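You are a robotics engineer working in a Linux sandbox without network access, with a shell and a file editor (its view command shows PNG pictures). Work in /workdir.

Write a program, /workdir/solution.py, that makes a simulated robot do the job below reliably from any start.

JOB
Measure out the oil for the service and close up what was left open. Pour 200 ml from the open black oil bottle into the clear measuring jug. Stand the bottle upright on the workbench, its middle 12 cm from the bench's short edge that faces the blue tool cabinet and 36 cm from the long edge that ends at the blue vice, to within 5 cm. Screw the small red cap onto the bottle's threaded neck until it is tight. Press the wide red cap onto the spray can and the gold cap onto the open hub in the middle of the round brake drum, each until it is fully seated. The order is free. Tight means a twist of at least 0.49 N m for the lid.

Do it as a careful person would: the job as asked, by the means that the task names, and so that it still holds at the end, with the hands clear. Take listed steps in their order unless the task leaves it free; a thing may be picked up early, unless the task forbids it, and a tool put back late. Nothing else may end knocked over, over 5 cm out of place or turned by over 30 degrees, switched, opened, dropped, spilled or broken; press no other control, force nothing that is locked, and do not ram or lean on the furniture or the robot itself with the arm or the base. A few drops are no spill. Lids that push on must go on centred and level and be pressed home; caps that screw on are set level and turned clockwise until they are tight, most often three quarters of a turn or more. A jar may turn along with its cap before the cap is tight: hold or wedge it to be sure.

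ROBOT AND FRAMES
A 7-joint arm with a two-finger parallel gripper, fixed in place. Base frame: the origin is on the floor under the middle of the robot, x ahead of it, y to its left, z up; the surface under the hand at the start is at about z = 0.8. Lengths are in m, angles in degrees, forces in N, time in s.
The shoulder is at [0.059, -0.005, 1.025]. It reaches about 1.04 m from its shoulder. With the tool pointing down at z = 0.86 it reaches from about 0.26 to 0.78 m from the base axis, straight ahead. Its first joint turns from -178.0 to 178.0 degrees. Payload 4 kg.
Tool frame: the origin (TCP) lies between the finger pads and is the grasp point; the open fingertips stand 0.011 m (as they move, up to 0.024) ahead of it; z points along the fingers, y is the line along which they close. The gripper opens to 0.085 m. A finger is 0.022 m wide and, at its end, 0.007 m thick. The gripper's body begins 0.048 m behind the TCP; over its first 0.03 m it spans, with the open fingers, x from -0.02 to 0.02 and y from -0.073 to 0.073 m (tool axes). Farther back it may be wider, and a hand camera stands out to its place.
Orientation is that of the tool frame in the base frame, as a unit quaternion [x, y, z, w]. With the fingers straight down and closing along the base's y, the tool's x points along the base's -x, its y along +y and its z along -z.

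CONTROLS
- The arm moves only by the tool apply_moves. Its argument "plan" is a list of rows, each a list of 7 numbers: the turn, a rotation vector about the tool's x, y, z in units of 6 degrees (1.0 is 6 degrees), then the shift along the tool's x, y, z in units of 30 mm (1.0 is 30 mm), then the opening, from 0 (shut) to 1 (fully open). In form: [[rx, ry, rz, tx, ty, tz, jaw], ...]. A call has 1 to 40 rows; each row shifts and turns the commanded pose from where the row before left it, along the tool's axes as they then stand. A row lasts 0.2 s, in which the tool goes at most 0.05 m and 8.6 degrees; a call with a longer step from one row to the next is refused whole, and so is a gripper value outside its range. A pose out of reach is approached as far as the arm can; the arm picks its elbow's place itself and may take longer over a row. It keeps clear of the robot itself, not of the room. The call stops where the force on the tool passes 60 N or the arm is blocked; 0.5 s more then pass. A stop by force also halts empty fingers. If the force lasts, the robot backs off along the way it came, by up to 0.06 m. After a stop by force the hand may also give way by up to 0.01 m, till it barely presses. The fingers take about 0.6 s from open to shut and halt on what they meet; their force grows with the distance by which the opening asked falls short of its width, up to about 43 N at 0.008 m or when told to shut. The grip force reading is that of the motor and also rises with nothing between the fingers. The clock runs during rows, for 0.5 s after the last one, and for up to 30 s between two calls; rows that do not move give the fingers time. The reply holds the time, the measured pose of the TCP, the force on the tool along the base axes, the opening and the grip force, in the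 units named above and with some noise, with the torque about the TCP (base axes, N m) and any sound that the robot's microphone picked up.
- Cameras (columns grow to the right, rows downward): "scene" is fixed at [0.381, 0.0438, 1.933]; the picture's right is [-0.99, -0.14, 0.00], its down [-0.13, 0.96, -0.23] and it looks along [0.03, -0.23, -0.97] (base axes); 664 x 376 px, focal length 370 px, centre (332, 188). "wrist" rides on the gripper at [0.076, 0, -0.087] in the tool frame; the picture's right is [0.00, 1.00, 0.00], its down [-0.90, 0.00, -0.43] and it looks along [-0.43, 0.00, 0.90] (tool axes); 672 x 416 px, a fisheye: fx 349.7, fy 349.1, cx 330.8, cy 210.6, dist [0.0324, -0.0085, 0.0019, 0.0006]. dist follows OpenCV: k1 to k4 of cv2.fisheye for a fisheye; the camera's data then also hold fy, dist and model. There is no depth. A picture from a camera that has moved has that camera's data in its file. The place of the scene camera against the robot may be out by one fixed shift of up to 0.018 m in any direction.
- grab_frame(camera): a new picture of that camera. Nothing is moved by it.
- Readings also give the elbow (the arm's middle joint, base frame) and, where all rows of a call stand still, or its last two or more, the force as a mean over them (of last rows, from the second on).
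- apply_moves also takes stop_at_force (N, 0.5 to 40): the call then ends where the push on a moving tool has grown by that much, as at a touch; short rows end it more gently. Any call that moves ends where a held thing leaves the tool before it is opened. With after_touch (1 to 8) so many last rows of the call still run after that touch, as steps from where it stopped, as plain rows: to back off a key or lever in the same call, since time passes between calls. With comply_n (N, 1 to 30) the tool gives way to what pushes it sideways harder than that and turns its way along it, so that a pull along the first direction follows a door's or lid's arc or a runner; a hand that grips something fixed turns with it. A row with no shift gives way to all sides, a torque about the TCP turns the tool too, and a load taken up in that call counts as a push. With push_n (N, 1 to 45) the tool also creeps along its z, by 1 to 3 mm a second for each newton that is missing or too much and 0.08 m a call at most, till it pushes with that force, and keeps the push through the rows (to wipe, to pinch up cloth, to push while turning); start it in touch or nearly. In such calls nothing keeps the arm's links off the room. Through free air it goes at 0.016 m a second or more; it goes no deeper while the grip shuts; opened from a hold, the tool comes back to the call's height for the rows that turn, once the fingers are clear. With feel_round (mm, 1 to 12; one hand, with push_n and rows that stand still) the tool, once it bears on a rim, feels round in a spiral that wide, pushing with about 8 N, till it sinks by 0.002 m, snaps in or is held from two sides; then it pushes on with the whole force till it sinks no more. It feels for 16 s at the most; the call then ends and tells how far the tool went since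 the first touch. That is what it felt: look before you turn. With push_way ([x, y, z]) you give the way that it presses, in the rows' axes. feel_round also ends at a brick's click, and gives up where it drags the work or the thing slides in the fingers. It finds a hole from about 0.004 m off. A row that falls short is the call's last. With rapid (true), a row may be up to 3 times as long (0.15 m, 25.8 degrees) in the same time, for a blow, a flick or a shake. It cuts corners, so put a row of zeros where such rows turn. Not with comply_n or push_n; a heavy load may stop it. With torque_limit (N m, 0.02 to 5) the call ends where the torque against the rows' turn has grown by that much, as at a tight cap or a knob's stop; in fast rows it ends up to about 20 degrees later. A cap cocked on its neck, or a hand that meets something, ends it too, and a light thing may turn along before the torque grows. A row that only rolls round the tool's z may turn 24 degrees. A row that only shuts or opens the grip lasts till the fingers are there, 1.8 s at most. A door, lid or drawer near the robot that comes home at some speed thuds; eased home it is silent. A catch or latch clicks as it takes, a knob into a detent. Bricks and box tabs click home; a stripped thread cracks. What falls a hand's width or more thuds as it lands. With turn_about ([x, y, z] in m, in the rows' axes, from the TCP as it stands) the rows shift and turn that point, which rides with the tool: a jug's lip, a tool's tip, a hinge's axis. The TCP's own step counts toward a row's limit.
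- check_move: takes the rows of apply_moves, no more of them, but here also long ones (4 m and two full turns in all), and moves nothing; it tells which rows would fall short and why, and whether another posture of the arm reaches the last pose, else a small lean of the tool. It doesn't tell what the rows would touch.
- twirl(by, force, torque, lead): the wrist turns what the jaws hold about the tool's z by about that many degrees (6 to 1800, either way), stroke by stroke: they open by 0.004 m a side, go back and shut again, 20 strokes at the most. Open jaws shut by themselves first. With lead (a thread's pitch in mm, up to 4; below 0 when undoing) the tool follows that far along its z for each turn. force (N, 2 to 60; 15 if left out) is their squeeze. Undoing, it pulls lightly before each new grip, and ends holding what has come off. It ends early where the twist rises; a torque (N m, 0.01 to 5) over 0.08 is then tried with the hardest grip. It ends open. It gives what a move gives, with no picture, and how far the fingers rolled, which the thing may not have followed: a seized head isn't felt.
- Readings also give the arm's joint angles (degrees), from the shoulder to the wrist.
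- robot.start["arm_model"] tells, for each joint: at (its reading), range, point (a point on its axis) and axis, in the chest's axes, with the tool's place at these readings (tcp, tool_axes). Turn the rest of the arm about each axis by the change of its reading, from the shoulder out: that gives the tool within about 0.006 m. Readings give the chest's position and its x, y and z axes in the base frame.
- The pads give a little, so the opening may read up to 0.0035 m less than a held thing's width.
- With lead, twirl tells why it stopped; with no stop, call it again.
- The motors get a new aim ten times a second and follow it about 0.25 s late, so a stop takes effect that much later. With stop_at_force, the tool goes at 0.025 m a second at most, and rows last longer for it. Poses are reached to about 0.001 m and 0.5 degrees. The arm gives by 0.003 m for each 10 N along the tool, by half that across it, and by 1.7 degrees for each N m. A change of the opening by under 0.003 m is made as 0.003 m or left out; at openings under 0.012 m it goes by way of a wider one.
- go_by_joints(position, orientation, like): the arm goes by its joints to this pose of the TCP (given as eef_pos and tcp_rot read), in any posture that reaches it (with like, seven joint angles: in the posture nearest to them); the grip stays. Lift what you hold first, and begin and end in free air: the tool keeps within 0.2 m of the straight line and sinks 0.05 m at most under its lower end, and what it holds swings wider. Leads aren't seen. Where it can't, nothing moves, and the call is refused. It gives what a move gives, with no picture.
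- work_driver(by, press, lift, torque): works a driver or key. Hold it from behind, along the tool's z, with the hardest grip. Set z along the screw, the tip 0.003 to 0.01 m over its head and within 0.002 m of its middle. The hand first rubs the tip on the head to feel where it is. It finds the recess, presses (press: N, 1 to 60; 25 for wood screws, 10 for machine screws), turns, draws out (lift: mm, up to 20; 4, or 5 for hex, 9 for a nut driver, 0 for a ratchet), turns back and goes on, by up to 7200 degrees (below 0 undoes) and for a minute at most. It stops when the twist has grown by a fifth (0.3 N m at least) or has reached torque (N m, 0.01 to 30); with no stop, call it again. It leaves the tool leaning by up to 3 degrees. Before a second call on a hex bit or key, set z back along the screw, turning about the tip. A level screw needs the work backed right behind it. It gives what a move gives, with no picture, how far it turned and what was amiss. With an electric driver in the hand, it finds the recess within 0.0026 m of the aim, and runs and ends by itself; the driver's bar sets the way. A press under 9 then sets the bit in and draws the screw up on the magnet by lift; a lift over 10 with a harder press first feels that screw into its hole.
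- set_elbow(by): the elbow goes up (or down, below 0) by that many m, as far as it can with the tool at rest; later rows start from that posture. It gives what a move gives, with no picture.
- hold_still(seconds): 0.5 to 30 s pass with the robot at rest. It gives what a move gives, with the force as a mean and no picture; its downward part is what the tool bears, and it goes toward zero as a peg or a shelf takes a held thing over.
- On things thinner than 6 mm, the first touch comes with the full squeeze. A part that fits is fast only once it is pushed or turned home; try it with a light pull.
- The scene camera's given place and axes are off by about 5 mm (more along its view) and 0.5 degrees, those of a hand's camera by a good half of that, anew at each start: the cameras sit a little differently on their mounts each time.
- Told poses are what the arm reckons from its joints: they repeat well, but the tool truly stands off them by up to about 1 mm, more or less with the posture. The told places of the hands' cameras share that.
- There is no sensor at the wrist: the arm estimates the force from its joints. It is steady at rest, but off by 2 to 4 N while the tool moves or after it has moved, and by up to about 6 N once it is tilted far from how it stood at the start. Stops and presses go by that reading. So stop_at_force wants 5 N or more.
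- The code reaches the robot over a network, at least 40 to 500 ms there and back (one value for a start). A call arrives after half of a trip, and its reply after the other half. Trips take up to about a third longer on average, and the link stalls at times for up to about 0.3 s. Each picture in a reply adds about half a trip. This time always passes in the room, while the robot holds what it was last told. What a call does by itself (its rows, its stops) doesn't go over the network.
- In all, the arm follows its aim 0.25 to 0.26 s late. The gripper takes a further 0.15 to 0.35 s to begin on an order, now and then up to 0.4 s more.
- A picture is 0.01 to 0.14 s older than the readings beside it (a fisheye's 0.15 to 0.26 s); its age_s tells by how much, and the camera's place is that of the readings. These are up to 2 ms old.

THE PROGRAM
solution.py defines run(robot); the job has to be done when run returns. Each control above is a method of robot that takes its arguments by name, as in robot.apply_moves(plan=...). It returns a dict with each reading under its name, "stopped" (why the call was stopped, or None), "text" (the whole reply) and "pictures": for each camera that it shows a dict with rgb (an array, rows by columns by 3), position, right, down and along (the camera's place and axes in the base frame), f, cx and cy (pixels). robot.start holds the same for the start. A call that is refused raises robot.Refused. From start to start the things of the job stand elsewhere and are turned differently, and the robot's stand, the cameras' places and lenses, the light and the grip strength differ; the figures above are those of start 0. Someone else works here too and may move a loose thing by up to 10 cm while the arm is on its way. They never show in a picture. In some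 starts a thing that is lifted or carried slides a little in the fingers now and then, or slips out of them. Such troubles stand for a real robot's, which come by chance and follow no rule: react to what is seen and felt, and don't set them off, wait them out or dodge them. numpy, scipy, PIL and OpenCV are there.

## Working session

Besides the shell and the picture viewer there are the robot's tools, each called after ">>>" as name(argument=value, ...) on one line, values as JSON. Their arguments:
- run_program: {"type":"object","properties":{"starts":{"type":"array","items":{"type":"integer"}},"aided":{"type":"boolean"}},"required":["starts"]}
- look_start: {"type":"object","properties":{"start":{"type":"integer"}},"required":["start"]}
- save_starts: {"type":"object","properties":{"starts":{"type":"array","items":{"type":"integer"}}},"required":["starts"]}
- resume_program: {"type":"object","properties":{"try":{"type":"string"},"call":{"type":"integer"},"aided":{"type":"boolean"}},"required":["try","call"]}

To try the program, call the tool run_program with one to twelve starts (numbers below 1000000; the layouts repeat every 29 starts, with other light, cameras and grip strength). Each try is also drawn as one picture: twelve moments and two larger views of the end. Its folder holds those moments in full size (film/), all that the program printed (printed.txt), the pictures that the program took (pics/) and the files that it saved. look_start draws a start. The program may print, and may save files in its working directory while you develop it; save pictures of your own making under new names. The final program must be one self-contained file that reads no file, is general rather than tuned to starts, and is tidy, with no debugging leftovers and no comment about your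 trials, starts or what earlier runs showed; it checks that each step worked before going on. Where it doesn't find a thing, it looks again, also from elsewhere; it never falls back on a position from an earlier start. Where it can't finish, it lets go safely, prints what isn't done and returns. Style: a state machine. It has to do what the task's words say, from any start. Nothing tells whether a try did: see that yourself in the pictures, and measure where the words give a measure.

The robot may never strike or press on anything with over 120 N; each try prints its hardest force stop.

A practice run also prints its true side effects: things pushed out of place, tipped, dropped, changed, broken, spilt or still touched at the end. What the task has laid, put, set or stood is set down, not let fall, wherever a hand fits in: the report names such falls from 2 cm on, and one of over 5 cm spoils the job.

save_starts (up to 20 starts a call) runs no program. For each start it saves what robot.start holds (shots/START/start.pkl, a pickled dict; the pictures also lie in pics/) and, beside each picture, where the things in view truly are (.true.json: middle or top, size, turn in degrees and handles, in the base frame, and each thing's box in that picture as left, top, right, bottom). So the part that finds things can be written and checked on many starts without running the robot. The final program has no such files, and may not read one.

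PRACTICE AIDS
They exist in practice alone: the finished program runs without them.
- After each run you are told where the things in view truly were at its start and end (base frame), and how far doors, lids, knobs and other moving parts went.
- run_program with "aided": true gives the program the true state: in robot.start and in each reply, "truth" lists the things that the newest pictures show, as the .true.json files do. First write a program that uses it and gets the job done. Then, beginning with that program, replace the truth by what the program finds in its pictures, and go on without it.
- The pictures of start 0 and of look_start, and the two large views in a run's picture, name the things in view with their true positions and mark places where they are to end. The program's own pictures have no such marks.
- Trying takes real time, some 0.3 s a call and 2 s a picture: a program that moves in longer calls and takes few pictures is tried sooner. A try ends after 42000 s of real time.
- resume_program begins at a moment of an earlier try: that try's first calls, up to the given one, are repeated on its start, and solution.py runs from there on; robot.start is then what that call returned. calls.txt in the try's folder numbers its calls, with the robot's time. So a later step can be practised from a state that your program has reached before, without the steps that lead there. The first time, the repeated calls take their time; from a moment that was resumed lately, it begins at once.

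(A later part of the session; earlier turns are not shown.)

```bash
cd /workdir; cat dev/p1_geometry.py dev/p2_motion.py
```

```text
"""Service job at the workbench: measure out 200 ml of oil, stand the bottle at its place, fit three caps.

The job is a state machine (class Job). Below it lie a motion layer (Kinematics, Room, Arm) and a vision layer
(View, Eye and the find_* / fit_* functions). Lengths are in m, angles in degrees, joint angles in radians.
"""
from collections import Counter, namedtuple

import cv2
import numpy as np
from scipy import ndimage, optimize
from scipy.spatial.transform import Rotation

UP = np.array([0.0, 0.0, 1.0])
LEVEL = np.eye(3)
BENCH_Z = 0.8


class Trouble(Exception):
    """A step did not work out; the state machine decides how to go on."""


# ---------------------------------------------------------------------------------------------------- geometry

def unit(v):
    v = np.asarray(v, float)
    return v / np.linalg.norm(v, axis=-1, keepdims=True)


def turn(axis, degrees):
    return Rotation.from_rotvec(unit(axis) * np.radians(degrees)).as_matrix()


def heading(azimuth):
    return np.array([np.cos(np.radians(azimuth)), np.sin(np.radians(azimuth)), 0.0])


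def azimuth_of(v):
    return float(np.degrees(np.arctan2(v[1], v[0])))


def at(xy, height):
    """The point that lies this high over the bench."""
    return np.array([xy[0], xy[1], BENCH_Z + height])


def leaning(azimuth, lean):
    """Tool axes with the fingers leaning from straight down toward the azimuth, the camera on that side."""
    return turn(UP, azimuth) @ turn([0, 1, 0], -lean) @ np.diag([1.0, -1.0, -1.0])


def facing(rot):
    """The azimuth that leaning() takes for these tool axes."""
    return azimuth_of(rot[:, 1]) + 90


def wrapped(degrees, period=360):
    return (degrees + period / 2) % period - period / 2


def angle_between(a, b):
    return float(np.degrees(Rotation.from_matrix(a.T @ b).magnitude()))


def chain(outer, inner):
    """A pose (place, axes) that is given in the frame of another pose."""
    return outer[0] + outer[1] @ inner[0], outer[1] @ inner[1]


def undo(pose):
    return -pose[1].T @ pose[0], pose[1].T


def raised(pose, by):
    return pose[0] + by * UP, pose[1]


def backed(pose, by):
    return pose[0] - by * pose[1][:, 2], pose[1]


def rolled(pose, by):
    return pose[0], pose[1] @ turn(UP, by)


def apart(a, b):
    """The level distance of two places."""
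    return float(np.linalg.norm(np.asarray(a)[:2] - np.asarray(b)[:2]))


def line(start, end, step=0.03, swing=6.0, count=None):
    """Evenly spaced poses from one pose (left out) to another."""
    (p0, r0), (p1, r1) = start, end
    spin = Rotation.from_matrix(r0.T @ r1).as_rotvec()
    n = count or max(1, int(np.ceil(max(np.linalg.norm(p1 - p0) / step, np.degrees(np.linalg.norm(spin)) / swing))))
    return [(p0 + (p1 - p0) * k / n, r0 @ Rotation.from_rotvec(spin * k / n).as_matrix()) for k in range(1, n + 1)]


def circle(radius, count=72):
    a = np.linspace(0, 2 * np.pi, count, endpoint=False)
    return radius * np.stack([np.cos(a), np.sin(a), 0 * a], 1)


# ------------------------------------------------------------------------------------------------------ motion

def mirrored(balls):
    return [(x, s * y, z, r) for x, y, z, r in balls for s in ((1, -1) if y else (1,))]


# The hand as balls (x, y, z, radius) in the tool frame.
FINGER_BALLS = np.array(mirrored([(0, 0.046, 0.002, 0.011), (0, 0.048, -0.018, 0.013)]))
HAND_BALLS = np.array(mirrored([
    (0, 0.055, -0.045, 0.02), (0, 0.055, -0.075, 0.02), (0, 0.05, -0.1, 0.018), (0, 0.02, -0.078, 0.028),
    (0, 0, -0.115, 0.04), (0, 0, -0.15, 0.04), (0, 0, -0.19, 0.04), (0, 0, -0.23, 0.042), (0, 0, -0.27, 0.047),
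    (0.083, 0, -0.104, 0.022), (0.062, 0.03, -0.156, 0.025), (0.062, 0, -0.156, 0.025),
    (-0.038, 0, -0.105, 0.022), (-0.038, 0, -0.125, 0.022)]))
NO_BALLS = np.zeros((0, 4))
# The post on the robot's stand, and the head that it carries.
POST_XY, POST_RADIUS = np.array([-0.04, 0.17]), 0.025
HEAD_AT, HEAD_RADIUS = np.array([-0.04, 0.17, 1.5]), 0.075


def placed(balls, tcp, tool):
    """The centres of the tool frame's balls at each of a batch of poses."""
    return tcp[:, None] + balls[:, :3] @ tool.transpose(0, 2, 1)


def post_gap(centres, radii):
    """Least distance of the balls from the post, its head, and the unseen room behind the robot."""
    post = np.linalg.norm(centres[..., :2] - POST_XY, axis=-1) - POST_RADIUS
    head = np.linalg.norm(centres - HEAD_AT, axis=-1) - HEAD_RADIUS
    return np.minimum(np.minimum(post, head) - radii, centres[..., 0] + 0.25).min(-1, initial=1)


class Kinematics:
    """Forward and inverse kinematics for whole batches of postures."""

    def __init__(self, start):
        model = start["arm_model"]
        axes, origin = np.array(start["chest axes"]).T, np.array(start["chest position"])
        self.rest = np.radians(model["at"])
        self.low, self.high = np.radians(model["range"]).T
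        self.points = np.array(model["point"]) @ axes.T + origin
        self.axes = unit(np.array(model["axis"]) @ axes.T)
        self.tcp = axes @ np.array(model["tcp"]) + origin
        self.tool = Rotation.from_matrix(axes @ np.array(model["tool_axes"]).T).as_matrix()
        self.cross = np.array([np.cross(np.eye(3), a) for a in self.axes])

    def forward(self, q):
        """TCP, tool axes, joint points and joint axes of each posture."""
        change = np.atleast_2d(q) - self.rest
        rot, shift = np.tile(np.eye(3), (len(change), 1, 1)), np.zeros((len(change), 3))
        points, axes = np.empty((2, len(change), 7, 3))
        for i, k in enumerate(self.cross):
            points[:, i], axes[:, i] = rot @ self.points[i] + shift, rot @ self.axes[i]
            a = change[:, i, None, None]
            rot = rot @ (np.eye(3) + np.sin(a) * k + (1 - np.cos(a)) * (k @ k))
            shift = points[:, i] - rot @ self.points[i]
        return rot @ self.tcp + shift, rot @ self.tool, points, axes

    def inverse(self, p, rot, q, rounds=40):
        """Postures that reach the poses with the elbow swung as in the seeds q, and whether each one does."""
        q = np.array(np.atleast_2d(q), float)
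        swing = q[:, 2].copy()
        for k in range(rounds + 1):
            tcp, tool, points, axes = self.forward(q)
            spin = Rotation.from_matrix(rot @ tool.transpose(0, 2, 1)).as_rotvec()
            error = np.concatenate([p - tcp, 0.3 * spin], 1)
            if k == rounds:
                return q, np.linalg.norm(error, axis=1) < 0.001
            jac = np.concatenate([np.cross(axes, tcp[:, None] - points), 0.3 * axes], 2).transpose(0, 2, 1)
            damping = (1e-4 + 0.05 * (error ** 2).sum(1))[:, None, None] * np.eye(6)
            inverse = np.linalg.solve(jac @ jac.transpose(0, 2, 1) + damping, jac).transpose(0, 2, 1)
            step = (inverse @ error[..., None])[..., 0]
            if k < rounds - 4:
                ease = np.maximum(0, self.low + 0.3 - q) - np.maximum(0, q - self.high + 0.3)
                ease[:, 2] += 0.3 * (swing - q[:, 2])
                step += ease - (inverse @ (jac @ ease[..., None]))[..., 0]
            step /= np.maximum(1, np.abs(step).max(1) / 0.4)[:, None]
            q = np.clip(q + step, self.low + 0.04, self.high - 0.04)

    def in_reach(self, p, rot):
        """Whether the wrist's middle lies within the arm's length of the shoulder at these poses."""
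        shoulder, elbow, wrist = self.points[[1, 3, 5]]
        length = np.linalg.norm(elbow - shoulder) + np.linalg.norm(wrist - elbow)
        return np.linalg.norm(p + rot @ ((wrist - self.tcp) @ self.tool) - shoulder, axis=-1) < length + 0.01

    def strain(self, q):
        """How awkward postures are: joints near their ends, the elbow swung out or behind the shoulder."""
        near = np.maximum(0, 0.35 - np.minimum(q - self.low, self.high - q))
        return 12 * (near ** 2).sum(-1) + 0.5 * q[..., 2] ** 2 + np.minimum(0, q[..., 1] + 0.3) ** 2

    def seeds(self, p):
        facing = np.arctan2(p[1], p[0] - self.points[0, 0])
        wrists = [(0, 0.9, 0, 0), (0, -0.7, 0, 0), (0, 0.9, 2, 0), (0, 0.9, -2, 0)]
        wrists += [(s * 1.5, b * 1.2, -s * b * 1.2, s * b * 0.6) for s in (1, -1) for b in (1, -1)]
        return np.array([[facing + aside + 0.7 * q3, 0.5, q3, 1.7, q5, q6, q7]
                         for q5, q6, q7, aside in wrists for q3 in (0, 0.7, -0.7)])


class Room:
    """What the arm has to keep clear of: upright things of known shape, and mapped clutter of known height."""

    def __init__(self):
        self.things = {}
        self.layers = []

    def put(self, name, *posts):
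        """Each post is (end, other end, radius, height): a rounded upright slab on the bench."""
        self.things[name] = posts

    def gap(self, centres, radii, skip=()):
        """Least distance of the balls (last axis) from the bench and from what stands on it."""
        xy, z = centres[..., :2], centres[..., 2]
        walls = [(grid.read(distance, xy), height) for grid, distance, height in self.layers]
        for name, posts in self.things.items():
            for a, b, radius, height in posts if name not in skip else ():
                along = np.clip((xy - a) @ (b - a) / max((b - a) @ (b - a), 1e-9), 0, 1)
                walls.append((np.linalg.norm(xy - a - along[..., None] * (b - a), axis=-1) - radius, height))
        least = z - (0 if "bench" in skip else BENCH_Z)
        for aside, height in walls:
            above = z - BENCH_Z - height
            outside = np.hypot(np.maximum(aside, 0), np.maximum(above, 0))
            least = np.minimum(least, outside + np.minimum(np.maximum(aside, above), 0))
        return (least - radii).min(-1, initial=1)


class Arm:
    """Plans and makes moves, and keeps the newest readings."""

    def __init__(self, robot, room):
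        self.robot, self.room = robot, room
        self.kin = Kinematics(robot.start)
        self.reply = robot.start
        self.sounds = ""
        self.jaw = 1.0
        self.load = NO_BALLS
        self.random = np.random.default_rng(0)

    @property
    def p(self):
        return np.array(self.reply["eef_pos"])

    @property
    def rot(self):
        return Rotation.from_quat(self.reply["tcp_rot"]).as_matrix()

    @property
    def pose(self):
        return self.p, self.rot

    @property
    def q(self):
        return np.radians(self.reply["joint angles"])

    @property
    def width(self):
        return self.reply["gripper_width"]

    def grips(self):
        """Whether something is squeezed between the fingers."""
        return self.reply["grasp_force"] > 4 and self.width > 0.012

    # Planning

    def hand_gap(self, tcp, tool, skip, load):
        """Least distance of the hand and its load from the room. Only fingers and load may skip the bench."""
        parts = (HAND_BALLS, set(skip) - {"bench"}), (FINGER_BALLS, skip), (load, skip)
        return np.min([self.room.gap(placed(balls, tcp, tool), balls[..., 3], free) for balls, free in parts], 0)

    def arm_gap(self, q, skip, load):
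        """Least distance of the arm from the room, and of arm, hand and load from the robot itself."""
        tcp, tool, points, _ = self.kin.forward(q)
        share = np.linspace(0, 1, 7)[:, None]
        upper = points[:, 1, None] * (1 - share) + points[:, 3, None] * share
        lower = points[:, 3, None] * (1 - share) + points[:, 5, None] * share
        links = np.concatenate([upper[:, 2:], lower], 1)
        trunk = np.concatenate([upper[:, :5], points[:, 1, None] - np.outer([0.08, 0.16, 0.24], UP)], 1)
        gaps = [self.room.gap(links, 0.06, set(skip) - {"bench"}), post_gap(links, 0.06)]
        for balls in (HAND_BALLS, FINGER_BALLS, load):
            centres = placed(balls, tcp, tool)
            own = np.linalg.norm(centres[:, :, None] - trunk[:, None], axis=-1).min(2) - balls[..., 3] - 0.065
            gaps += [own.min(1, initial=1), post_gap(centres, balls[..., 3])]
        return np.min(gaps, 0)

    def clearance(self, q):
        return np.minimum(self.hand_gap(*self.kin.forward(q)[:2], (), self.load), self.arm_gap(q, (), self.load))

    def postures(self, places, axes):
        """All postures found for each pose: their joint angles and the index of their pose."""
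        seeds = np.array([self.kin.seeds(p) for p in places])
        index = np.repeat(np.arange(len(places)), seeds.shape[1])
        q, reached = self.kin.inverse(places[index], axes[index], seeds.reshape(-1, 7))
        fresh = np.zeros(len(q), bool)
        fresh[np.unique(np.column_stack([index, np.round(q * 2)]), axis=0, return_index=True)[1]] = True
        return q[reached & fresh], index[reached & fresh]

    def options(self, paths, costs=0.0, skip=(), load=None, laden=range(99), here=False, wanted=0.03, least=0.008):
        """Ways to follow equally long paths of poses, best first: (cost, index of the path, first posture).

        The load is in the hand at the poses that laden names. With here, all begin in the arm's present posture.
        """
        places, axes = (np.array([[pose[part] for pose in path] for path in paths]) for part in (0, 1))
        loads = [(self.load if load is None else load) if k in laden else NO_BALLS for k in range(len(paths[0]))]
        gap = np.min([self.hand_gap(places[:, k], axes[:, k], skip, balls) for k, balls in enumerate(loads)], 0)
        index = np.flatnonzero((gap > least) & self.kin.in_reach(places, axes).all(1))
        q = np.tile(self.q, (len(index), 1))
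        if len(index) and not here:
            q, among = self.postures(places[index, 0], axes[index, 0])
            index = index[among]
        first, strain, gap = q, np.zeros(len(q)), gap[index]
        for k, balls in enumerate(loads):
            if not len(q):
                return []
            after, reached = self.kin.inverse(places[index, k], axes[index, k], q, 10)
            gap = np.minimum(gap, self.arm_gap(after, skip, balls))
            strain = np.maximum(strain, self.kin.strain(after))
            good = reached & (gap > least) & (np.abs(after - q).max(1) < 1.0)
            q, index, first, strain, gap = after[good], index[good], first[good], strain[good], gap[good]
        cost = strain + 2 * (np.maximum(0, wanted - gap) / wanted) ** 2 + 0.08 * np.abs(first - self.q).sum(1)
        cost += np.broadcast_to(costs, len(paths))[index]
        return [(cost[i], index[i], first[i]) for i in np.argsort(cost) if cost[i] < np.inf]

    def price(self, paths, costs=0.0, **limits):
        """The cost of the best way to follow one of these paths."""
        return min((option[0] for option in self.options(paths, costs, **limits)), default=np.inf)

    def route(self, goal, upright=None):
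        """Postures to pass on the way to a goal. An upright axis of the tool frame stays near the vertical."""
        start = self.q
        share = np.linspace(0, 1, 25)[:, None, None]
        ends = self.clearance(np.array([start, goal])) - 0.003

        def passable(near, far, gap):
            q = (near * (1 - share) + far * share).reshape(-1, 7)
            tcp, tool = self.kin.forward(q)[:2]
            away = np.linalg.norm(tcp - self.kin.forward(near)[0], axis=1)
            good = self.clearance(q) > np.minimum(0.035, gap + 0.15 * away)
            if upright is not None:
                good &= (tool @ upright)[:, 2] > np.cos(np.radians(28))
            return good.reshape(len(share), -1).all(0)

        half = ((start + goal) / 2)[None]
        if passable(start, half, ends[0])[0] and passable(goal, half, ends[1])[0]:
            return [goal]
        for spread in (0.2, 0.35, 0.5, 0.7, 1.0):
            mix = self.random.uniform(0, 1, (300, 1))
            vias = start * mix + goal * (1 - mix) + self.random.normal(0, spread, (300, 7)) * [1, 1, 0.3, 1, 1, 1, 1]
            vias = np.clip(vias, self.kin.low + 0.15, self.kin.high - 0.15)
            vias = vias[self.clearance(vias) > 0.04]
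            for end, gap in zip((start, goal), ends):
                vias = vias[passable(end, vias, gap)] if len(vias) else vias
            if len(vias):
                length = np.linalg.norm(vias - start, axis=1) + np.linalg.norm(vias - goal, axis=1)
                return [vias[np.argmin(length + self.kin.strain(vias))], goal]
        return None

    def hops(self, start, end):
        """A straight way in joint space, cut into pieces along which the tool goes nearly straight."""
        tcp = self.kin.forward(np.linspace(start, end, 9))[0]
        if np.linalg.norm(tcp - np.linspace(tcp[0], tcp[-1], 9), axis=1).max() < 0.04:
            return [end]
        return self.hops(start, (start + end) / 2) + self.hops((start + end) / 2, end)

    # Moving

    def call(self, control, **arguments):
        """Works one of the robot's controls. Tells whether it ran to its end."""
        self.reply = control(**arguments)
        self.sounds += "".join(text for text in self.reply["text"].splitlines() if text.startswith("heard"))
        return not self.reply["stopped"]

    def travel(self, goal, upright=None):
        """Goes to a posture by the joints. Tells whether it got there."""
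        way = self.route(goal, upright)
        if way is None:
            return False
        for a, b in zip([self.q] + way, way):
            for q in self.hops(a, b):
                tcp, tool = self.kin.forward(q)[:2]
                try:
                    arrived = self.call(self.robot.go_by_joints, position=tcp[0].tolist(), like=np.degrees(q).tolist(),
                                        orientation=Rotation.from_matrix(tool[0]).as_quat().tolist())
                except self.robot.Refused:
                    return False
                if not arrived:
                    raise Trouble("the arm was stopped on its way: " + self.reply["stopped"])
        return True

    def rise(self, by):
        """Lifts the hand straight up, if it can."""
        path = [raised(self.pose, by * share) for share in (0.5, 1)]
        if self.options([path], here=True, least=min(0, self.clearance(self.q[None])[0]) - 0.005):
            self.trace(path, 0.02)

    def reach(self, paths, costs=0.0, upright=None, **limits):
        """Goes to the beginning of the best of several paths and tells which one that is."""
        options = self.options(paths, costs, **limits)
        for count in (2, 4, 8, 16) if options else ():
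            for _, index, q in options[:count]:
                if self.travel(q, upright):
                    return index
            self.rise(0.06)
        raise Trouble("no way found for the arm")

    def follow(self, poses, step, swing, **options):
        """Straight moves through these poses. Tells whether the tool got to the last."""
        poses = [pose for a, b in zip([self.pose] + poses, poses) for pose in line(a, b, step, swing)]
        rows = []
        for (p0, r0), (p1, r1) in zip([self.pose] + poses, poses):
            spin = Rotation.from_matrix(r0.T @ r1).as_rotvec(degrees=True)
            rows.append([*(spin / 6).tolist(), *(r0.T @ (p1 - p0) / 0.03).tolist(), self.jaw])
        for k in range(0, len(rows), 40):
            p, rot = poses[k:k + 40][-1]
            if not self.call(self.robot.apply_moves, plan=rows[k:k + 40], **options):
                return False
            if np.linalg.norm(self.p - p) > 0.025 or angle_between(self.rot, rot) > 6:
                return False
        return True

    def trace(self, poses, step=0.03, swing=6.0):
        if not self.follow(poses, step, swing):
            raise Trouble("a move fell short: %s" % (self.reply["stopped"] or "out of reach"))

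    def withdraw(self, by):
        """Takes the push off the tool, which has given way to it, and lifts it."""
        clear = raised(self.pose, by)
        self.follow([clear], 0.02, 6)
        self.trace([clear], 0.02)

    def touch(self, pose, force):
        """Creeps toward a pose until something is felt. Tells whether something was."""
        return not self.follow([pose], 0.005, 3, stop_at_force=force)

    def press(self, force, rows, **options):
        """Pushes down with a force. The arm gives way inward as it does, and is led that way so as not to shove."""
        way = unit(-UP - 0.25 * heading(azimuth_of(self.p))) if not options else -UP
        self.call(self.robot.apply_moves, plan=[[0, 0, 0, 0, 0, 0, self.jaw]] * rows, push_n=force,
                  push_way=(way @ self.rot).tolist(), **options)

    def roll(self, turns, **options):
        """Turns the tool about its own axis, clockwise from above, by so many degrees a row."""
        if not self.call(self.robot.apply_moves, plan=[[0, 0, by / 6, 0, 0, 0, self.jaw] for by in turns], **options):
            raise Trouble("a turn was stopped: " + self.reply["stopped"])

    def grip(self, width):
        self.jaw = float(np.clip(width / 0.085, 0, 1))
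        self.call(self.robot.apply_moves, plan=[[0, 0, 0, 0, 0, 0, self.jaw]])

    def wait(self, seconds=0.5):
        """Rests, and gives the mean force on the tool."""
        self.call(self.robot.hold_still, seconds=seconds)
        return np.array(self.reply["mean force"])
```

```bash
cd /workdir; cat dev/p3_view.py dev/p4_find.py
```

```text
# ------------------------------------------------------------------------------------------------------ vision

CAMERA_AT = np.array([0.0761, 0.0, -0.0865])
CAMERA_SLANT = 25.5
CAMERA_AXES = np.array([[0.0, 1, 0], [-1, 0, 0], [0, 0, 1]]) @ turn([0, 1, 0], CAMERA_SLANT)


def camera_pose(place, azimuth, lean):
    """The tool's pose that puts the hand's camera at a place, looking down and by lean toward the azimuth."""
    rot = leaning(azimuth, lean + CAMERA_SLANT)
    return place - rot @ CAMERA_AT, rot


def fingertip(width):
    """How far the fingertips stand ahead of the TCP at this opening."""
    return 0.0247 - 0.057 * (1 - np.sqrt(1 - ((width / 2 - 0.0053) / 0.057) ** 2))


def sample(image, uv):
    """The picture's values at these pixels (an array of any shape by 2)."""
    flat = np.nan_to_num(uv).astype(np.float32).reshape(-1, uv.shape[-2], 2)
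    values = cv2.remap(image, flat, None, cv2.INTER_LINEAR, borderMode=cv2.BORDER_CONSTANT)
    return values.reshape(uv.shape[:-1] + image.shape[2:])


def ramp(value, low, high):
    return np.clip((value - low) / (high - low), 0, 1)


class Grid:
    """A square map of the bench's plane: rows follow y, columns follow x."""

    def __init__(self, centre, half, cell):
        count = int(round(half / cell))
        self.cell, self.size = cell, 2 * count + 1
        self.corner = np.asarray(centre[:2], float) - count * cell

    def points(self, height):
        y, x = np.mgrid[:self.size, :self.size] * self.cell
        return np.stack([x + self.corner[0], y + self.corner[1], np.full(x.shape, BENCH_Z + height)], -1)

    def read(self, values, xy):
        index = (xy - self.corner) / self.cell
        return ndimage.map_coordinates(values, [index[..., 1], index[..., 0]], order=1, mode="nearest")

    def peak(self, values):
        row, column = np.unravel_index(np.argmax(values), values.shape)
        return self.corner + self.cell * np.array([column, row]), float(values[row, column])


class Lens:
    """The hand camera's fisheye model, in the camera's axes."""

    def __init__(self, picture):
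        self.focal = np.array([picture["f"], picture["fy"]])
        self.centre = np.array([picture["cx"], picture["cy"]])
        self.bend = np.array([*picture["dist"][::-1], 1.0])
        self.shape = picture["rgb"].shape[:2]

    def pixel(self, points):
        off = np.hypot(points[..., 0], points[..., 1]) + 1e-12
        angle = np.arctan2(off, points[..., 2])
        return points[..., :2] * (angle * np.polyval(self.bend, angle ** 2) / off)[..., None] * self.focal + self.centre

    def ray(self, pixels):
        flat = (np.asarray(pixels, float) - self.centre) / self.focal
        angle = bent = np.linalg.norm(flat, axis=-1, keepdims=True) + 1e-12
        for _ in range(6):
            angle = bent / np.polyval(self.bend, angle ** 2)
        return np.concatenate([flat * np.sin(angle) / bent, np.cos(angle)], -1)


def hand_mask(shape, width):
    """Where a picture is free of the fingers at this opening."""
    mask = np.ones(shape, np.uint8)
    shut = 1 - width / 0.085
    left = np.array([[-9, 425], [-9, 375], [40, 325], [120, 322], [180, 250], [222, 250], [226, 312], [198, 392],
                     [255, 392], [340, 398], [340, 425]], float)
    left[2:8] += shut * np.array([[95, -20], [115, -25], [122, -15], [116, -15], [116, -15], [140, 0]])
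    cv2.fillPoly(mask, [np.int32(left), np.int32(np.column_stack([664 - left[:, 0], left[:, 1]]))], 0)
    mask[-40:, -12:] = 0
    return cv2.erode(mask, cv2.getStructuringElement(cv2.MORPH_ELLIPSE, (25, 25)), borderValue=1).astype(np.float32)


def edge_map(colours):
    """Edges as two channels, cos and sin of twice the normal's angle, each times the edge's distinctness."""
    gx, gy = (cv2.Sobel(colours, -1, *way, scale=0.125) for way in ((1, 0), (0, 1)))
    xx, yy, xy = (gx * gx).sum(2), (gy * gy).sum(2), (gx * gy).sum(2)
    strength = np.sqrt(xx + yy) + 1e-6
    scale = strength * (2 * cv2.GaussianBlur(strength, (0, 0), 3) + 0.012)
    return np.dstack([xx - yy, 2 * xy]) / scale[..., None]


class View:
    """A picture of the hand's camera, with the camera's pose corrected by the mount's error."""

    def __init__(self, picture, width=0.085, mount=np.zeros(6)):
        self.lens = Lens(picture)
        self.rgb = picture["rgb"].astype(np.float32)
        self.free = hand_mask(self.lens.shape, width)
        self.told = np.array(picture["position"]), np.array([picture["right"], picture["down"], picture["along"]])
        self.correct(mount)
        mix = np.float32([[1, -1, 0], [0, 1, -1], [1 / 3, 1 / 3, 1 / 3]])
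        self.colours = np.log(cv2.GaussianBlur(self.rgb, (0, 0), 0.7) + 10) @ mix.T
        self.edges = edge_map(self.colours)
        self.maps = {}

    def correct(self, mount):
        place, axes = self.told
        self.place = place + mount[:3] @ axes
        self.axes = Rotation.from_rotvec(mount[3:]).as_matrix() @ Rotation.from_matrix(axes).as_matrix()

    def balance(self, tint):
        """Sorts the pixels into colour classes, relative to the bench, whose tint is given."""
        red, yellow = (self.colours[..., :2] - tint).transpose(2, 0, 1)
        red = np.where((self.rgb[..., 0] > 243) & (self.rgb[..., 2] < 240), np.maximum(red, 0), red)
        light = self.colours[..., 2]
        off = np.hypot(cv2.GaussianBlur(red, (0, 0), 1.5), cv2.GaussianBlur(yellow, (0, 0), 1.5))
        benchlike = light[(off < 0.03) & (self.free > 0) & (light > 4.3)]
        light = light - (np.median(benchlike) if len(benchlike) > 2000 else 5.2)
        self.maps = {
            "red": ramp(red, 0.15, 0.35),
            "rust": ramp(red, 0.05, 0.15) * ramp(red, 0.5, 0.35) * ramp(light, -0.8, -0.5),
            "gold": ramp(yellow - red, 0.08, 0.22) * ramp(light, -0.7, -0.4),
            "oil": ramp(yellow, 0.05, 0.12) * ramp(light, -0.15, -0.35),
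            "blue": ramp(-yellow, 0.2, 0.35),
            "dark": ramp(light, -0.45, -0.85),
            "bench": ramp(off, 0.07, 0.035) * ramp(light, -0.7, -0.45) * ramp(light, 0.4, 0.25)}

    def hide(self, shape, pose, margin=9):
        """Takes the pixels that a thing covers out of use."""
        for _, hull in shape.hulls(self, pose):
            hull = np.int32(np.clip(hull, -2000, 2000))
            cv2.fillPoly(self.free, [hull], 0)
            cv2.polylines(self.free, [hull], True, 0, 2 * margin)

    def pixel(self, points):
        return self.lens.pixel((points - self.place) @ self.axes.T)

    def ray(self, pixels):
        return self.lens.ray(pixels) @ self.axes


def bench_tint(views):
    """The commonest tint among the light pixels of views that mostly show the bench."""
    tints = np.concatenate([cv2.GaussianBlur(view.colours, (0, 0), 2)[40:240:4, 130:540:4].reshape(-1, 3)
                            for view in views])
    tints = tints[tints[:, 2] > np.median(tints[:, 2]) - 0.3, :2]
    tint = np.median(tints, 0)
    for _ in range(10):
        tint = tints[np.linalg.norm(tints - tint, axis=1) < 0.025].mean(0)
    return tint


def find_mount(views):
    """The error of the camera's mount (shift, turn), from features that several views have in common."""
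    sift = cv2.SIFT_create(1200, contrastThreshold=0.008, enable_precise_upscale=True)
    features = []
    for view in views:
        points, codes = sift.detectAndCompute(view.rgb.mean(2).astype(np.uint8), view.free.astype(np.uint8))
        features.append((view.lens.ray([point.pt for point in points]), codes))
    matches = []
    for i, j in zip(*np.triu_indices(len(views), 1)):
        if np.linalg.norm(views[i].place - views[j].place) > 0.04:
            for best, second in cv2.BFMatcher().knnMatch(features[i][1], features[j][1], k=2):
                if best.distance < 0.8 * second.distance:
                    matches.append((i, j, *features[i][0][best.queryIdx], *features[j][0][best.trainIdx]))
    matches = np.array(matches)

    def misses(mount):
        """By what angle the two rays of each match miss each other, and the height at which they pass."""
        for view in views:
            view.correct(mount)
        places, axes = np.array([view.place for view in views]), np.array([view.axes for view in views])
        i, j = matches[:, :2].astype(int).T
        a, b = np.einsum("nk,nkl->nl", matches[:, 2:5], axes[i]), np.einsum("nk,nkl->nl", matches[:, 5:], axes[j])
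        base, normal = places[j] - places[i], np.cross(a, b)
        depth = (np.cross(base, b) * normal).sum(1) / (normal ** 2).sum(1)
        miss = (base * unit(normal)).sum(1) / np.abs(depth)
        return miss, (places[i, 2] + depth * a[:, 2] - BENCH_Z) * np.linalg.norm(normal, axis=1) / np.abs(depth)

    matches = matches[np.abs(misses(np.zeros(6))[0]) < 0.025]
    spread = np.array([0.003] * 3 + [0.005] * 3)
    mount = np.zeros(6)
    for tolerance, flat in ((0.004, 0), (0.0015, 0.012), (0.001, 0.005), (0.001, 0.003)):
        on_bench = np.abs(misses(mount)[1]) < flat

        def errors(x):
            miss, height = misses(x * spread)
            return np.concatenate([miss / tolerance, height[on_bench] / tolerance, x])

        mount = optimize.least_squares(errors, mount / spread, loss="cauchy").x * spread
    return mount


def ring(radius, height, count=48):
    return circle(radius, count) + height * UP


def oblong(length, width, corner, height, middle=0.0):
    """A level rectangle with round corners."""
    points = circle(corner, 32) @ turn(UP, 360 / 64)
    return points + np.sign(points) * [length / 2 - corner, width / 2 - corner, 0] + [middle, 0, height]


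def lathed(*profile):
    return np.concatenate([ring(radius, height) for radius, height in profile])


class Shape:
    """The looks of a thing, about the middle of its foot.

    parts are convex clouds of points; rims are closed edges that show from above; cues are what singles it out
    on the bench: (map, height, inner radius, outer radius, weight); sure is the least fit that is believed.
    """

    def __init__(self, sure, height, parts, rims=(), cues=(), colour=None):
        self.sure, self.height = sure, height
        self.parts, self.rims, self.cues, self.colour = parts, list(rims), cues, colour
        self.radius = max((np.abs(part[:, 1]).max() for part in parts), default=0)

    def hulls(self, view, pose):
        pixels = [view.pixel(part @ pose[1].T + pose[0]).astype(np.float32) for part in self.parts]
        corners = [cv2.convexHull(uv, returnPoints=False)[:, 0] for uv in pixels]
        return [(part[i], uv[i]) for part, uv, i in zip(self.parts, pixels, corners)]

    def outline(self, view, pose):
        """Points along the edges: where they are, their normals in the picture, which are contour, which are seen."""
        hulls = self.hulls(view, pose)
        found = []
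        for k, loop in enumerate([hull[0] for hull in hulls] + self.rims):
            loop = np.concatenate([loop, loop[:1]])
            steps = np.linalg.norm(np.diff(view.pixel(loop @ pose[1].T + pose[0]), axis=0), axis=1)
            way = np.concatenate([[0], np.cumsum(steps)])
            marks = np.linspace(0, way[-1], int(np.clip(way[-1] / 4, 16, 100)), endpoint=False)
            points, ahead, behind = (np.stack([np.interp(marks + shift, way, c, period=way[-1]) for c in loop.T], 1)
                                     for shift in (0, 1.5, -1.5))
            uv, a, b = (view.pixel(x @ pose[1].T + pose[0]) for x in (points, ahead, behind))
            outer = np.ones(len(uv), bool)
            for j, (_, other) in enumerate(hulls):
                if j != k < len(hulls):
                    outer &= [cv2.pointPolygonTest(other, point, False) < 0 for point in uv.tolist()]
            normals = unit((a - b) @ [[0, -1], [1, 0]] + 1e-9)
            seen = sample(view.free, uv[None])[0] > 0.99
            found.append([part[outer] for part in (points, normals, np.full(len(uv), k < len(hulls)), seen)])
        return [np.concatenate(part) for part in zip(*found)]


SHAPES = {
    "small cap": Shape(
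        0.7, 0.022, [lathed((0.0197, 0), (0.0197, 0.0195), (0.0185, 0.021))], [],
        [("red", 0.012, 0, 0.018, 1), ("red", 0.012, 0.03, 0.038, -2), ("edge", 0.018, 0.018, 0.023, 0.5)], "red"),
    "wide cap": Shape(
        0.7, 0.046, [lathed((0.0322, 0), (0.0317, 0.042), (0.0287, 0.045))], [],
        [("red", 0.023, 0.018, 0.032, 1), ("red", 0.023, 0.056, 0.066, -1), ("edge", 0.04, 0.03, 0.036, 0.5)], "red"),
    "gold cap": Shape(
        0.58, 0.03, [lathed((0.024, 0), (0.028, 0.0095), (0.028, 0.012), (0.022, 0.0272), (0.01, 0.03))], [],
        [("gold", 0.012, 0, 0.028, 1.5), ("gold", 0.012, 0.04, 0.05, -1.5), ("edge", 0.012, 0.026, 0.031, 0.5)],
        "gold"),
    "drum": Shape(
        0.4, 0.068, [lathed((0.0933, 0), (0.0933, 0.0076), (0.0866, 0.0465), (0.0851, 0.0485))],
        [ring(0.0291, 0.0677), ring(0.0237, 0.0677)],
        [("rust", 0.048, 0.068, 0.082, 1), ("rust", 0.048, 0, 0.04, -1), ("edge", 0.048, 0.083, 0.089, 0.5)]),
    "can": Shape(
        0.3, 0.161, [lathed((0.0323, 0), (0.0321, 0.1265), (0.0245, 0.1426), (0.016, 0.149))],
        [ring(0.0319, 0.1265), ring(0.016, 0.149)],
        [("edge", 0.127, 0.029, 0.035, 1), ("edge", 0.149, 0.013, 0.019, 0.5), ("red", 0.004, 0.026, 0.035, 0.6),
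         ("red", 0.04, 0, 0.028, -0.5), ("bench", 0.127, 0, 0.028, -0.5), ("dark", 0.127, 0, 0.028, -0.5),
         ("red", 0.127, 0, 0.028, -0.5)]),
    "jug": Shape(
        0.26, 0.145, [lathed((0.0507, 0.002), (0.056, 0.14), (0.0592, 0.144))],
        [ring(0.0592, 0.144), ring(0.0478, 0.0044)],
        [("edge", 0.144, 0.056, 0.062, 1.5), ("edge", 0.004, 0.045, 0.052, 1.5), ("dark", 0.127, 0, 0.04, -0.5),
         ("red", 0.127, 0, 0.04, -1)]),
    "bottle": Shape(
        0.55, 0.223,
        [np.concatenate([oblong(0.1095, 0.046, 0.0186, 0), oblong(0.1175, 0.054, 0.0186, 0.008),
                         oblong(0.1175, 0.054, 0.0186, 0.147), oblong(0.1017, 0.0524, 0.0242, 0.1626),
                         ring(0.0185, 0.194)]), lathed((0.0165, 0.194), (0.0165, 0.21))], [],
        [("dark", 0.16, 0, 0.026, 0.6), ("dark", 0.2, 0, 0.016, 0.4), ("bench", 0.012, 0, 0.026, -0.5),
         ("bench", 0.09, 0, 0.026, -0.5), ("dark", 0.16, 0.075, 0.09, -0.6), ("dark", 0.012, 0.075, 0.09, -0.3)],
        "dark"),
    "handle": Shape(
        0.1, 0.145, [np.concatenate([oblong(0.035, 0.017, 0.002, h, 0.078) for h in (0.124, 0.131)]),
                     np.concatenate([oblong(0.011, 0.017, 0.002, h, 0.0955) for h in (0.031, 0.124)])],
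        [np.array([[-0.0713 + 0.0203 * abs(k), 0.03 * k, 0.144] for k in (-1, 0, 1, 0)])]),
    "vice": Shape(
        0.55, 0.125, [np.concatenate([oblong(0.13, 0.17, 0.022, h) for h in (0, 0.014)]),
                     np.concatenate([oblong(0.054, 0.142, 0.003, h, 0.0565) for h in (0.082, 0.125)])], [],
        [("blue", 0.04, 0, 0.05, 1), ("blue", 0.0, 0.1, 0.14, -1), ("blue", 0.127, 0, 0.05, 0.3)], "blue"),
    "corner": Shape(0.3, 0, [], [np.outer(np.abs(np.linspace(-0.6, 0.6, 61)), way) for way in ((-1, 0, 0), (0, -1, 0))]),
}

# The rim of each cap's top, which shows from close by.
TOP_RIMS = {"gold cap": ring(0.022, 0.0272), "wide cap": ring(0.03, 0.0445), "small cap": ring(0.019, 0.0205)}


def resting(name, middle, tilt, yaw):
    """The pose of a thing that stands (tilt 0), lies with its top toward the yaw (90) or stands on its top (180)."""
    half, rot = SHAPES[name].height / 2, turn(UP, yaw) @ turn([0, 1, 0], tilt)
    return at(middle, SHAPES[name].radius if tilt == 90 else half) - half * rot[:, 2], rot


def tilt_of(pose):
    """The tilt of the resting pose that is nearest to this one."""
    return 90 * round(np.degrees(np.arccos(np.clip(pose[1][2, 2], -1, 1))) / 90)


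class Chart:
    """Views laid over one another on level planes, where what lies at a plane's height comes out sharp."""

    def __init__(self, views, centre, half):
        self.views, self.grid = views, Grid(centre, half, 0.003)
        self.pixels = {}

    def layer(self, kind, height):
        """The sum of a map over the views, and the number of views that see each cell."""
        if height not in self.pixels:
            points = self.grid.points(height).astype(np.float32)
            self.pixels[height] = [view.pixel(points) for view in self.views]
        total = count = 0
        for view, uv in zip(self.views, self.pixels[height]):
            free = cv2.erode(sample(view.free, uv), np.ones((3, 3)))
            if kind == "edge":
                total = total + edge_map(sample(view.colours, uv)) * free[..., None]
            else:
                total = total + sample(view.maps[kind], uv) * free
            count = count + free
        return total, count

    def response(self, cues):
        score = 0
        for kind, height, inner, outer, weight in cues:
            offsets = Grid((0, 0), outer, self.grid.cell).points(0)
            radius, angle = np.hypot(offsets[..., 0], offsets[..., 1]), np.arctan2(offsets[..., 1], offsets[..., 0])
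            kernel = np.float32((radius >= inner) & (radius <= outer))
            kernel /= kernel.sum()
            total, count = self.layer(kind, height)
            if kind == "edge":
                total = sum(cv2.filter2D(total[..., k], -1, kernel * wave(2 * angle))
                            for k, wave in enumerate((np.cos, np.sin)))
            else:
                total = cv2.filter2D(total, -1, kernel)
            score = score + weight * total / np.maximum(cv2.filter2D(count, -1, kernel), min(1.5, len(self.views) * 0.7))
        return score

    def candidates(self, shape, allowed, count=4):
        """The likeliest places of a thing, with their scores."""
        xy = self.grid.points(0)[..., :2]
        score = np.where(allowed(xy), self.response(shape.cues), -9)
        for _ in range(count):
            place, value = self.grid.peak(score)
            score[np.linalg.norm(xy - place, axis=-1) < 0.045] = -9
            yield place, value


def fit(shape, views, pose, spread, rounds=5, frame=LEVEL):
    """Moves a pose (foot, axes) until the shape's edges lie on those of the views. Gives the pose and how well.

    spread tells how far the pose may be off along and about the axes of frame.
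    """
    random = np.random.default_rng(0)
    outlines = [shape.outline(view, pose) for view in views]
    whole = np.mean([len(seen) for *_, seen in outlines])
    evidence = max(sum(seen.sum() for *_, seen in outlines), (0.45 if len(views) == 1 else 1.2) * whole)
    outlines = [[part[seen] for part in parts] for *parts, seen in outlines]
    pivot = shape.height / 2 * UP

    def moved(changes):
        rot = Rotation.from_rotvec(changes[:, 3:] @ frame.T, degrees=True).as_matrix() @ pose[1]
        return pose[0] + changes[:, :3] @ frame.T + pose[1] @ pivot - rot @ pivot, rot

    def scores(changes):
        p, rot = moved(changes)
        total = np.zeros(len(changes))
        for view, (points, normals, contour) in zip(views, outlines):
            if len(points):
                uv = view.pixel(p[:, None] + points @ rot.transpose(0, 2, 1))
                wave = np.stack([normals[:, 0] ** 2 - normals[:, 1] ** 2, 2 * normals.prod(1)], 1)
                total += (sample(view.edges, uv) * wave).sum((1, 2))
                if shape.colour:
                    inside, outside = (sample(view.maps[shape.colour], uv + side * normals) for side in (-3, 3))
                    total += 0.5 * (inside - outside) @ contour
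        return total / evidence

    best = np.zeros(6)
    changes = random.uniform(-1, 1, (300, 6)) * spread
    for _ in range(rounds):
        changes[0] = best
        values = scores(changes)
        elite = changes[np.argsort(-values)[:10]]
        best = elite[0]
        changes = best + random.normal(0, 0.45, (100, 10)) @ (elite - elite.mean(0))
    p, rot = moved(best[None])
    return (p[0], rot[0]), float(values.max())


def level_spread(shift, spin=0.0):
    return np.array([shift, shift, 0, 0, 0, spin])


def best_fit(shape, views, poses, spread, frame=LEVEL):
    """The best fit from several first guesses."""
    pose = max((fit(shape, views, pose, spread, 3, frame) for pose in poses), key=lambda result: result[1])[0]
    return fit(shape, views, fit(shape, views, pose, spread / 2, 5, frame)[0], spread / 5, 5, frame)


def locate(name, chart, allowed):
    """Where a thing stands upright within the allowed area: (pose, how well it fits)."""
    found = []
    for place, likely in chart.candidates(SHAPES[name], allowed):
        yaws, spread = {"vice": (azimuth_of(-place) + np.arange(-75, 76, 25), level_spread(0.035, 14)),
                        "bottle": (range(0, 180, 30), level_spread(0.02, 17))}.get(name, ([0], level_spread(0.007)))
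        pose, quality = best_fit(SHAPES[name], chart.views, [(at(place, 0), turn(UP, yaw)) for yaw in yaws], spread)
        quality *= bool(allowed(pose[0][:2]))
        found.append((quality + 0.5 * likely, pose, quality))
    return max(found, key=lambda result: result[0])[1:]


JUG_FLOOR = 0.0031


def jug_radius(height):
    return 0.0466 + 0.072 * height


def jug_millilitres(level):
    return 1e6 * np.pi / (3 * 0.072) * (jug_radius(level) ** 3 - jug_radius(JUG_FLOOR) ** 3)


def read_oil(view, jug):
    """The millilitres in the jug, from where the oil ends on its far wall, or None if that can't be made out."""
    heights = np.arange(0, 0.075, 0.0002)
    ways = np.array([heading(azimuth_of(jug - view.place) + aside) for aside in range(-50, 51, 2)])
    uv = view.pixel(jug + jug_radius(heights)[:, None, None] * ways + heights[:, None, None] * UP)
    uv = uv[:, sample(view.free, uv[:250]).min(0) > 0.99]
    if uv.shape[1] < 15:
        return None
    oil = sample(view.maps["oil"], uv).mean(1)
    ending = np.convolve(oil, np.repeat([-1, 1], 25) / 25, "same")[25:-25]
    rough = 25 + int(np.argmax(ending))
    if ending.max() < 0.3:
        return 0.0 if oil[:50].mean() < 0.2 else None
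    rise = ndimage.gaussian_filter1d(sample(view.rgb, uv)[..., 2], 3, axis=0, order=1)[rough - 15:rough + 20]
    return jug_millilitres(np.median(heights[rough - 15 + np.argmax(rise, 0)]))
```

```bash
cd /workdir; cat dev/p5_eye.py
```

```text
# What takes up room around each thing's foot: (x, y of one end, x, y of the other, radius, height).
BULK = {
    "small cap": [(0, 0, 0, 0, 0.02, 0.022)],
    "wide cap": [(0, 0, 0, 0, 0.033, 0.046)],
    "gold cap": [(0, 0, 0, 0, 0.028, 0.03)],
    "drum": [(0, 0, 0, 0, 0.094, 0.049), (0, 0, 0, 0, 0.068, 0.068)],
    "can": [(0, 0, 0, 0, 0.033, 0.145), (0, 0, 0, 0, 0.015, 0.161)],
    "jug": [(0, 0, 0, 0, 0.06, 0.145), (-0.06, 0, 0.09, 0, 0.013, 0.145)],
    "bottle": [(-0.032, 0, 0.032, 0, 0.029, 0.175), (0, 0, 0, 0, 0.022, 0.226)],
    "vice": [(0, -0.02, 0, 0.02, 0.065, 0.015), (-0.04, -0.06, -0.04, 0.06, 0.025, 0.015),
             (0.04, -0.06, 0.04, 0.06, 0.025, 0.015), (-0.045, -0.02, -0.045, 0.02, 0.02, 0.07),
             (-0.02, 0, 0.09, 0, 0.042, 0.1), (0.057, -0.05, 0.057, 0.05, 0.035, 0.127),
             (0.13, -0.07, 0.13, 0.07, 0.015, 0.1)],
}
LOOSE = ("drum", "bottle", "jug", "can", "wide cap", "gold cap", "small cap")
CLUTTER_HEIGHT = 0.08
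# The camera's places for a survey: distance from the base axis, azimuth from the bench's middle, height, lean.
SURVEY = ((0.43, -22, 0.55, -18), (0.43, 22, 0.55, -18), (0.53, 24, 0.52, -3), (0.66, 15, 0.5, 4),
          (0.66, -15, 0.5, 4), (0.53, -24, 0.52, -3))


class Eye:
    """Takes pictures, and keeps track of where the things are and of what the hand holds."""

    def __init__(self, robot, arm, room):
        self.robot, self.arm, self.room = robot, arm, room
        self.lens = Lens(robot.start["pictures"]["wrist"])
        scene = robot.start["pictures"]["scene"]
        place, along = np.array(scene["position"]), np.array(scene["along"])
        self.middle = place + along * (BENCH_Z - place[2]) / along[2]
        self.mount, self.tint, self.corner = np.zeros(6), None, None
        self.bare = None
        self.things, self.held = {}, {}
        self.upset = set()

    def place_of(self, name):
        if name not in self.things:
            raise Trouble("the %s has not been found" % name)
        return self.things[name][0]

    def note(self, name, pose):
        self.things[name] = pose
        foot, rot = pose
        if tilt_of(pose):
            shape = SHAPES[name]
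            middle = (foot + rot[:, 2] * shape.height / 2)[:2]
            self.room.put(name, (middle, middle, np.hypot(shape.radius, shape.height / 2), 2 * shape.radius))
            return
        self.room.put(name, *[((foot + rot @ [x0, y0, 0])[:2], (foot + rot @ [x1, y1, 0])[:2], radius,
                               foot[2] - BENCH_Z + height) for x0, y0, x1, y1, radius, height in BULK[name]])

    def forget(self, name):
        self.things.pop(name, None)
        self.room.things.pop(name, None)

    def snap(self):
        """A new view, taken at rest."""
        self.arm.wait()
        view = View(self.robot.grab_frame(camera="wrist")["pictures"]["wrist"], self.arm.width, self.mount)
        if self.tint is not None:
            view.balance(self.tint)
        return view

    def past_load(self, view):
        for name, pose in self.held.items():
            view.hide(SHAPES[name], chain(self.arm.pose, pose))
        return view

    def refit_load(self, name, view):
        """How the load sits in the hand (its pose in the tool frame), seeing that it may have slid on the pads."""
        tool, held, shape = self.arm.pose, self.held[name], SHAPES[name]
        parts, rims = shape.parts, [TOP_RIMS[name]] if name in TOP_RIMS else []
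        if name == "wide cap":
            squeeze = LEVEL + ((self.arm.width - 0.002) / 0.0634 - 1) * np.outer(held[1][1], held[1][1])
            parts, rims = [parts[0] @ squeeze], [rims[0] @ squeeze]
        shape = Shape(shape.sure, shape.height, parts, rims, colour=None if name == "gold cap" else shape.colour)
        free, view.free = view.free, np.ones_like(view.free)
        slide = 0.011 if name == "bottle" else 0.006
        guesses = [chain(tool, (held[0] + slide * way[[0, 2, 1]], held[1])) for way in (np.zeros(3), *circle(1, 6))]
        found = []
        for spin in (0.5, 7):
            spread = np.array([slide, 0.001, slide, 0.3, spin, 0])
            found.append(best_fit(shape, [view], guesses, spread, tool[1]))
        view.free = free
        pose, quality = found[found[1][1] > 1.1 * found[0][1]]
        return chain(undo(tool), pose) if quality > 0.75 * shape.sure else held

    def on_bench(self, xy, margin=0.0):
        inside = ((xy - self.corner[0][:2]) @ self.corner[1][:2, :2] < -margin).all(-1)
        return inside & (np.linalg.norm(xy, axis=-1) < 1.08)

    def vacant(self, xy, name):
        """Where on the bench a thing might stand, given the others."""
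        room = Room()
        room.things = {other: self.room.things[other] for other, pose in self.things.items()
                       if pose[0][2] < BENCH_Z + 0.05}
        points = np.concatenate([xy, np.full(xy.shape[:-1] + (1,), BENCH_Z + 0.012)], -1)
        return self.on_bench(xy, 0.012) & (room.gap(points[..., None, :], 0, (name, "bench")) > 0.012)

    def survey(self, names, swing=0.0):
        """Looks over the whole bench from above and notes where these things are. Gives those that it missed."""
        if self.corner is None:
            self.room.put("unknown", (self.middle[:2], self.middle[:2], 2.0, 0.225))
        views = []
        for reach, aside, height, lean in SURVEY:
            choices = [(out, down, inward, roll) for out in (0, 0.06) for down in (0, 0.07) for inward in (0, 0.5)
                       for roll in (0, 25, -25)]
            poses = []
            for out, down, inward, roll in choices:
                azimuth = azimuth_of(self.middle) + swing + aside * (1 - inward)
                place = at((reach + out) * heading(azimuth), height - down)
                poses.append([camera_pose(place, azimuth + roll, lean - 90 * out)])
            self.arm.reach(poses, np.abs(choices) @ [8, 8, 2, 0.02])
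            views.append(self.snap())
        if self.corner is None:
            views.append(View(self.robot.start["pictures"]["wrist"]))
            self.mount, self.tint = find_mount(views), bench_tint(views)
            for view in views:
                view.correct(self.mount)
                view.balance(self.tint)
        chart = Chart(views, 0.6 * heading(azimuth_of(self.middle)), 0.6)
        if self.corner is None:
            self.find_bench(chart)
            self.room.things.pop("unknown")
        known = dict(self.things)
        for name in names:
            self.forget(name)
        for name in names:
            pose, quality = locate(name, chart, lambda xy: self.vacant(xy, name))
            if quality > SHAPES[name].sure:
                self.note(name, self.with_handle(views, pose) if name == "jug" else pose)
        missed = [name for name in names if name not in self.things]
        for name in set(missed) & set(known):
            self.note(name, known[name])
        self.map_clutter(chart)
        return missed

    def find_bench(self, chart):
        """Finds the vice, then the two edges that meet at it. The corner's x axis points out over the short edge."""
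        vice, quality = locate("vice", chart, lambda xy: np.linalg.norm(xy, axis=-1) < 0.9)
        guess = vice[0] + vice[1] @ [0.065, 0.11, 0], vice[1]
        corner, sharp = best_fit(SHAPES["corner"], chart.views, [guess], level_spread(0.03, 3))
        if quality < SHAPES["vice"].sure or sharp < SHAPES["corner"].sure:
            raise Trouble("the bench's corner with the vice was not found")
        self.corner = corner
        self.note("vice", fit(SHAPES["vice"], chart.views, (vice[0], corner[1]), level_spread(0.004))[0])

    @staticmethod
    def with_handle(views, jug):
        poses = [(jug[0], turn(UP, yaw)) for yaw in range(0, 360, 30)]
        return best_fit(SHAPES["handle"], views, poses, level_spread(0, 16))[0]

    def map_clutter(self, chart):
        """Whatever is neither bench nor flat blue cloth nor a known thing is taken as something to keep clear of."""
        for view in chart.views:
            for name, pose in self.things.items():
                view.hide(SHAPES[name], pose, 5)
        (bench, count), (cloth, _) = chart.layer("bench", 0.012), chart.layer("blue", 0.012)
        xy = chart.grid.points(0)[..., :2]
        odd = (bench + cloth < 0.25 * count) & self.on_bench(xy, 0.02)
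        odd = cv2.morphologyEx(np.uint8(odd), cv2.MORPH_OPEN, np.ones((7, 7)))
        distance = (ndimage.distance_transform_edt(1 - odd) - ndimage.distance_transform_edt(odd)) * chart.grid.cell
        self.room.layers = [(chart.grid, distance, CLUTTER_HEIGHT)] if odd.any() else []
        self.bare = chart.grid, ndimage.distance_transform_edt(cloth < 0.5 * count + 0.1) * chart.grid.cell

    def free_places(self):
        """The roomiest places on the bare bench within easy reach."""
        grid, bare = self.bare
        points = grid.points(0.02)
        xy, reach = points[..., :2], np.linalg.norm(points[..., :2], axis=-1)
        room = np.minimum(bare, self.room.gap(points[..., None, :], 0, ("bench",)))
        room = np.where(self.on_bench(xy, 0.08) & (reach > 0.35) & (reach < 0.68), room, -1)
        for _ in range(4):
            place = grid.peak(room)[0]
            room[np.linalg.norm(xy - place, axis=-1) < 0.08] = -1
            yield at(place, 0)

    def spot(self, name, *views):
        """Finds a thing at or near its last known place. Gives how far it has moved, or None."""
        shape, before = SHAPES[name], self.things[name]
        pose, quality = best_fit(shape, views, [before], level_spread(0.006, 6 * (name == "bottle" or tilt_of(before) == 90)))
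        other, better = locate(name, Chart(views, before[0], 0.22),
                               lambda xy: self.vacant(xy, name) & (np.linalg.norm(xy - before[0][:2], axis=-1) < 0.15))
        if better > quality + 0.05:
            pose, quality = (self.with_handle(views, other) if name == "jug" else other), better
        if quality < shape.sure:
            return None
        self.note(name, pose)
        return apart(pose[0], before[0])

    def follow_others(self, name, view):
        """Finds anew the other things that should show in a view and don't. Tells whether any has moved."""
        moved = []
        for other, pose in list(self.things.items()):
            shape, top = SHAPES[other], pose[0] + SHAPES[other].height / 2 * UP
            if other in LOOSE and other != name and shape.outline(view, pose)[3].mean() > 0.75 \
                    and not self.blocked(self.arm.pose, top, (other,)) \
                    and fit(shape, [view], pose, level_spread(0.004), 3)[1] < 0.65 * shape.sure:
                moved.append(self.spot(other, view) or 0)
        return max(moved, default=0) > 0.008

    def sighting(self, target, rot, pixel, tcp_z):
        """The tool's pose with these axes and at this height from which a point shows at a pixel."""
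        ray = rot @ CAMERA_AXES.T @ self.lens.ray(pixel)
        lens = rot @ CAMERA_AT
        return target + ray * (tcp_z + lens[2] - target[2]) / min(ray[2], -0.05) - lens, rot

    def blocked(self, pose, target, skip):
        """Whether something stands between the camera and a point."""
        sight = np.linspace(pose[0] + pose[1] @ CAMERA_AT, target, 12)[:-1]
        return bool(self.room.gap(sight, 0.02, skip) < 0)

    def face(self, name, distance, steep, aside=0.0):
        """Takes the empty hand to where it has a good view of a thing, and gives that view."""
        foot = self.place_of(name)
        target = foot + SHAPES[name].height / 2 * self.things[name][1][:, 2]
        choices = [(swing, lift) for swing in range(-150, 181, 30) for lift in (0, 15, 30) if steep + lift <= 100]
        poses, costs = [], []
        for swing, lift in choices:
            azimuth, lean = azimuth_of(foot) + swing, 90 - steep - lift
            poses.append([camera_pose(target - distance * leaning(azimuth, lean)[:, 2], azimuth, lean - 8)])
            costs.append(abs(swing - aside) / 90 + lift / 20 + 5 * self.blocked(poses[-1][0], target, (name,)))
        self.arm.reach(poses, costs, least=0.03, wanted=0.07)
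        return self.snap()

    def look_at(self, name):
        """Goes and finds a thing anew, if need be from several sides."""
        for distance, aside in ((0.33, 0), (0.4, 50), (0.45, -50)):
            view = self.face(name, distance, 70, aside)
            if self.spot(name, view) is not None:
                self.follow_others(name, view)
                return self.things[name]
        raise Trouble("the %s is not where it was" % name)
```

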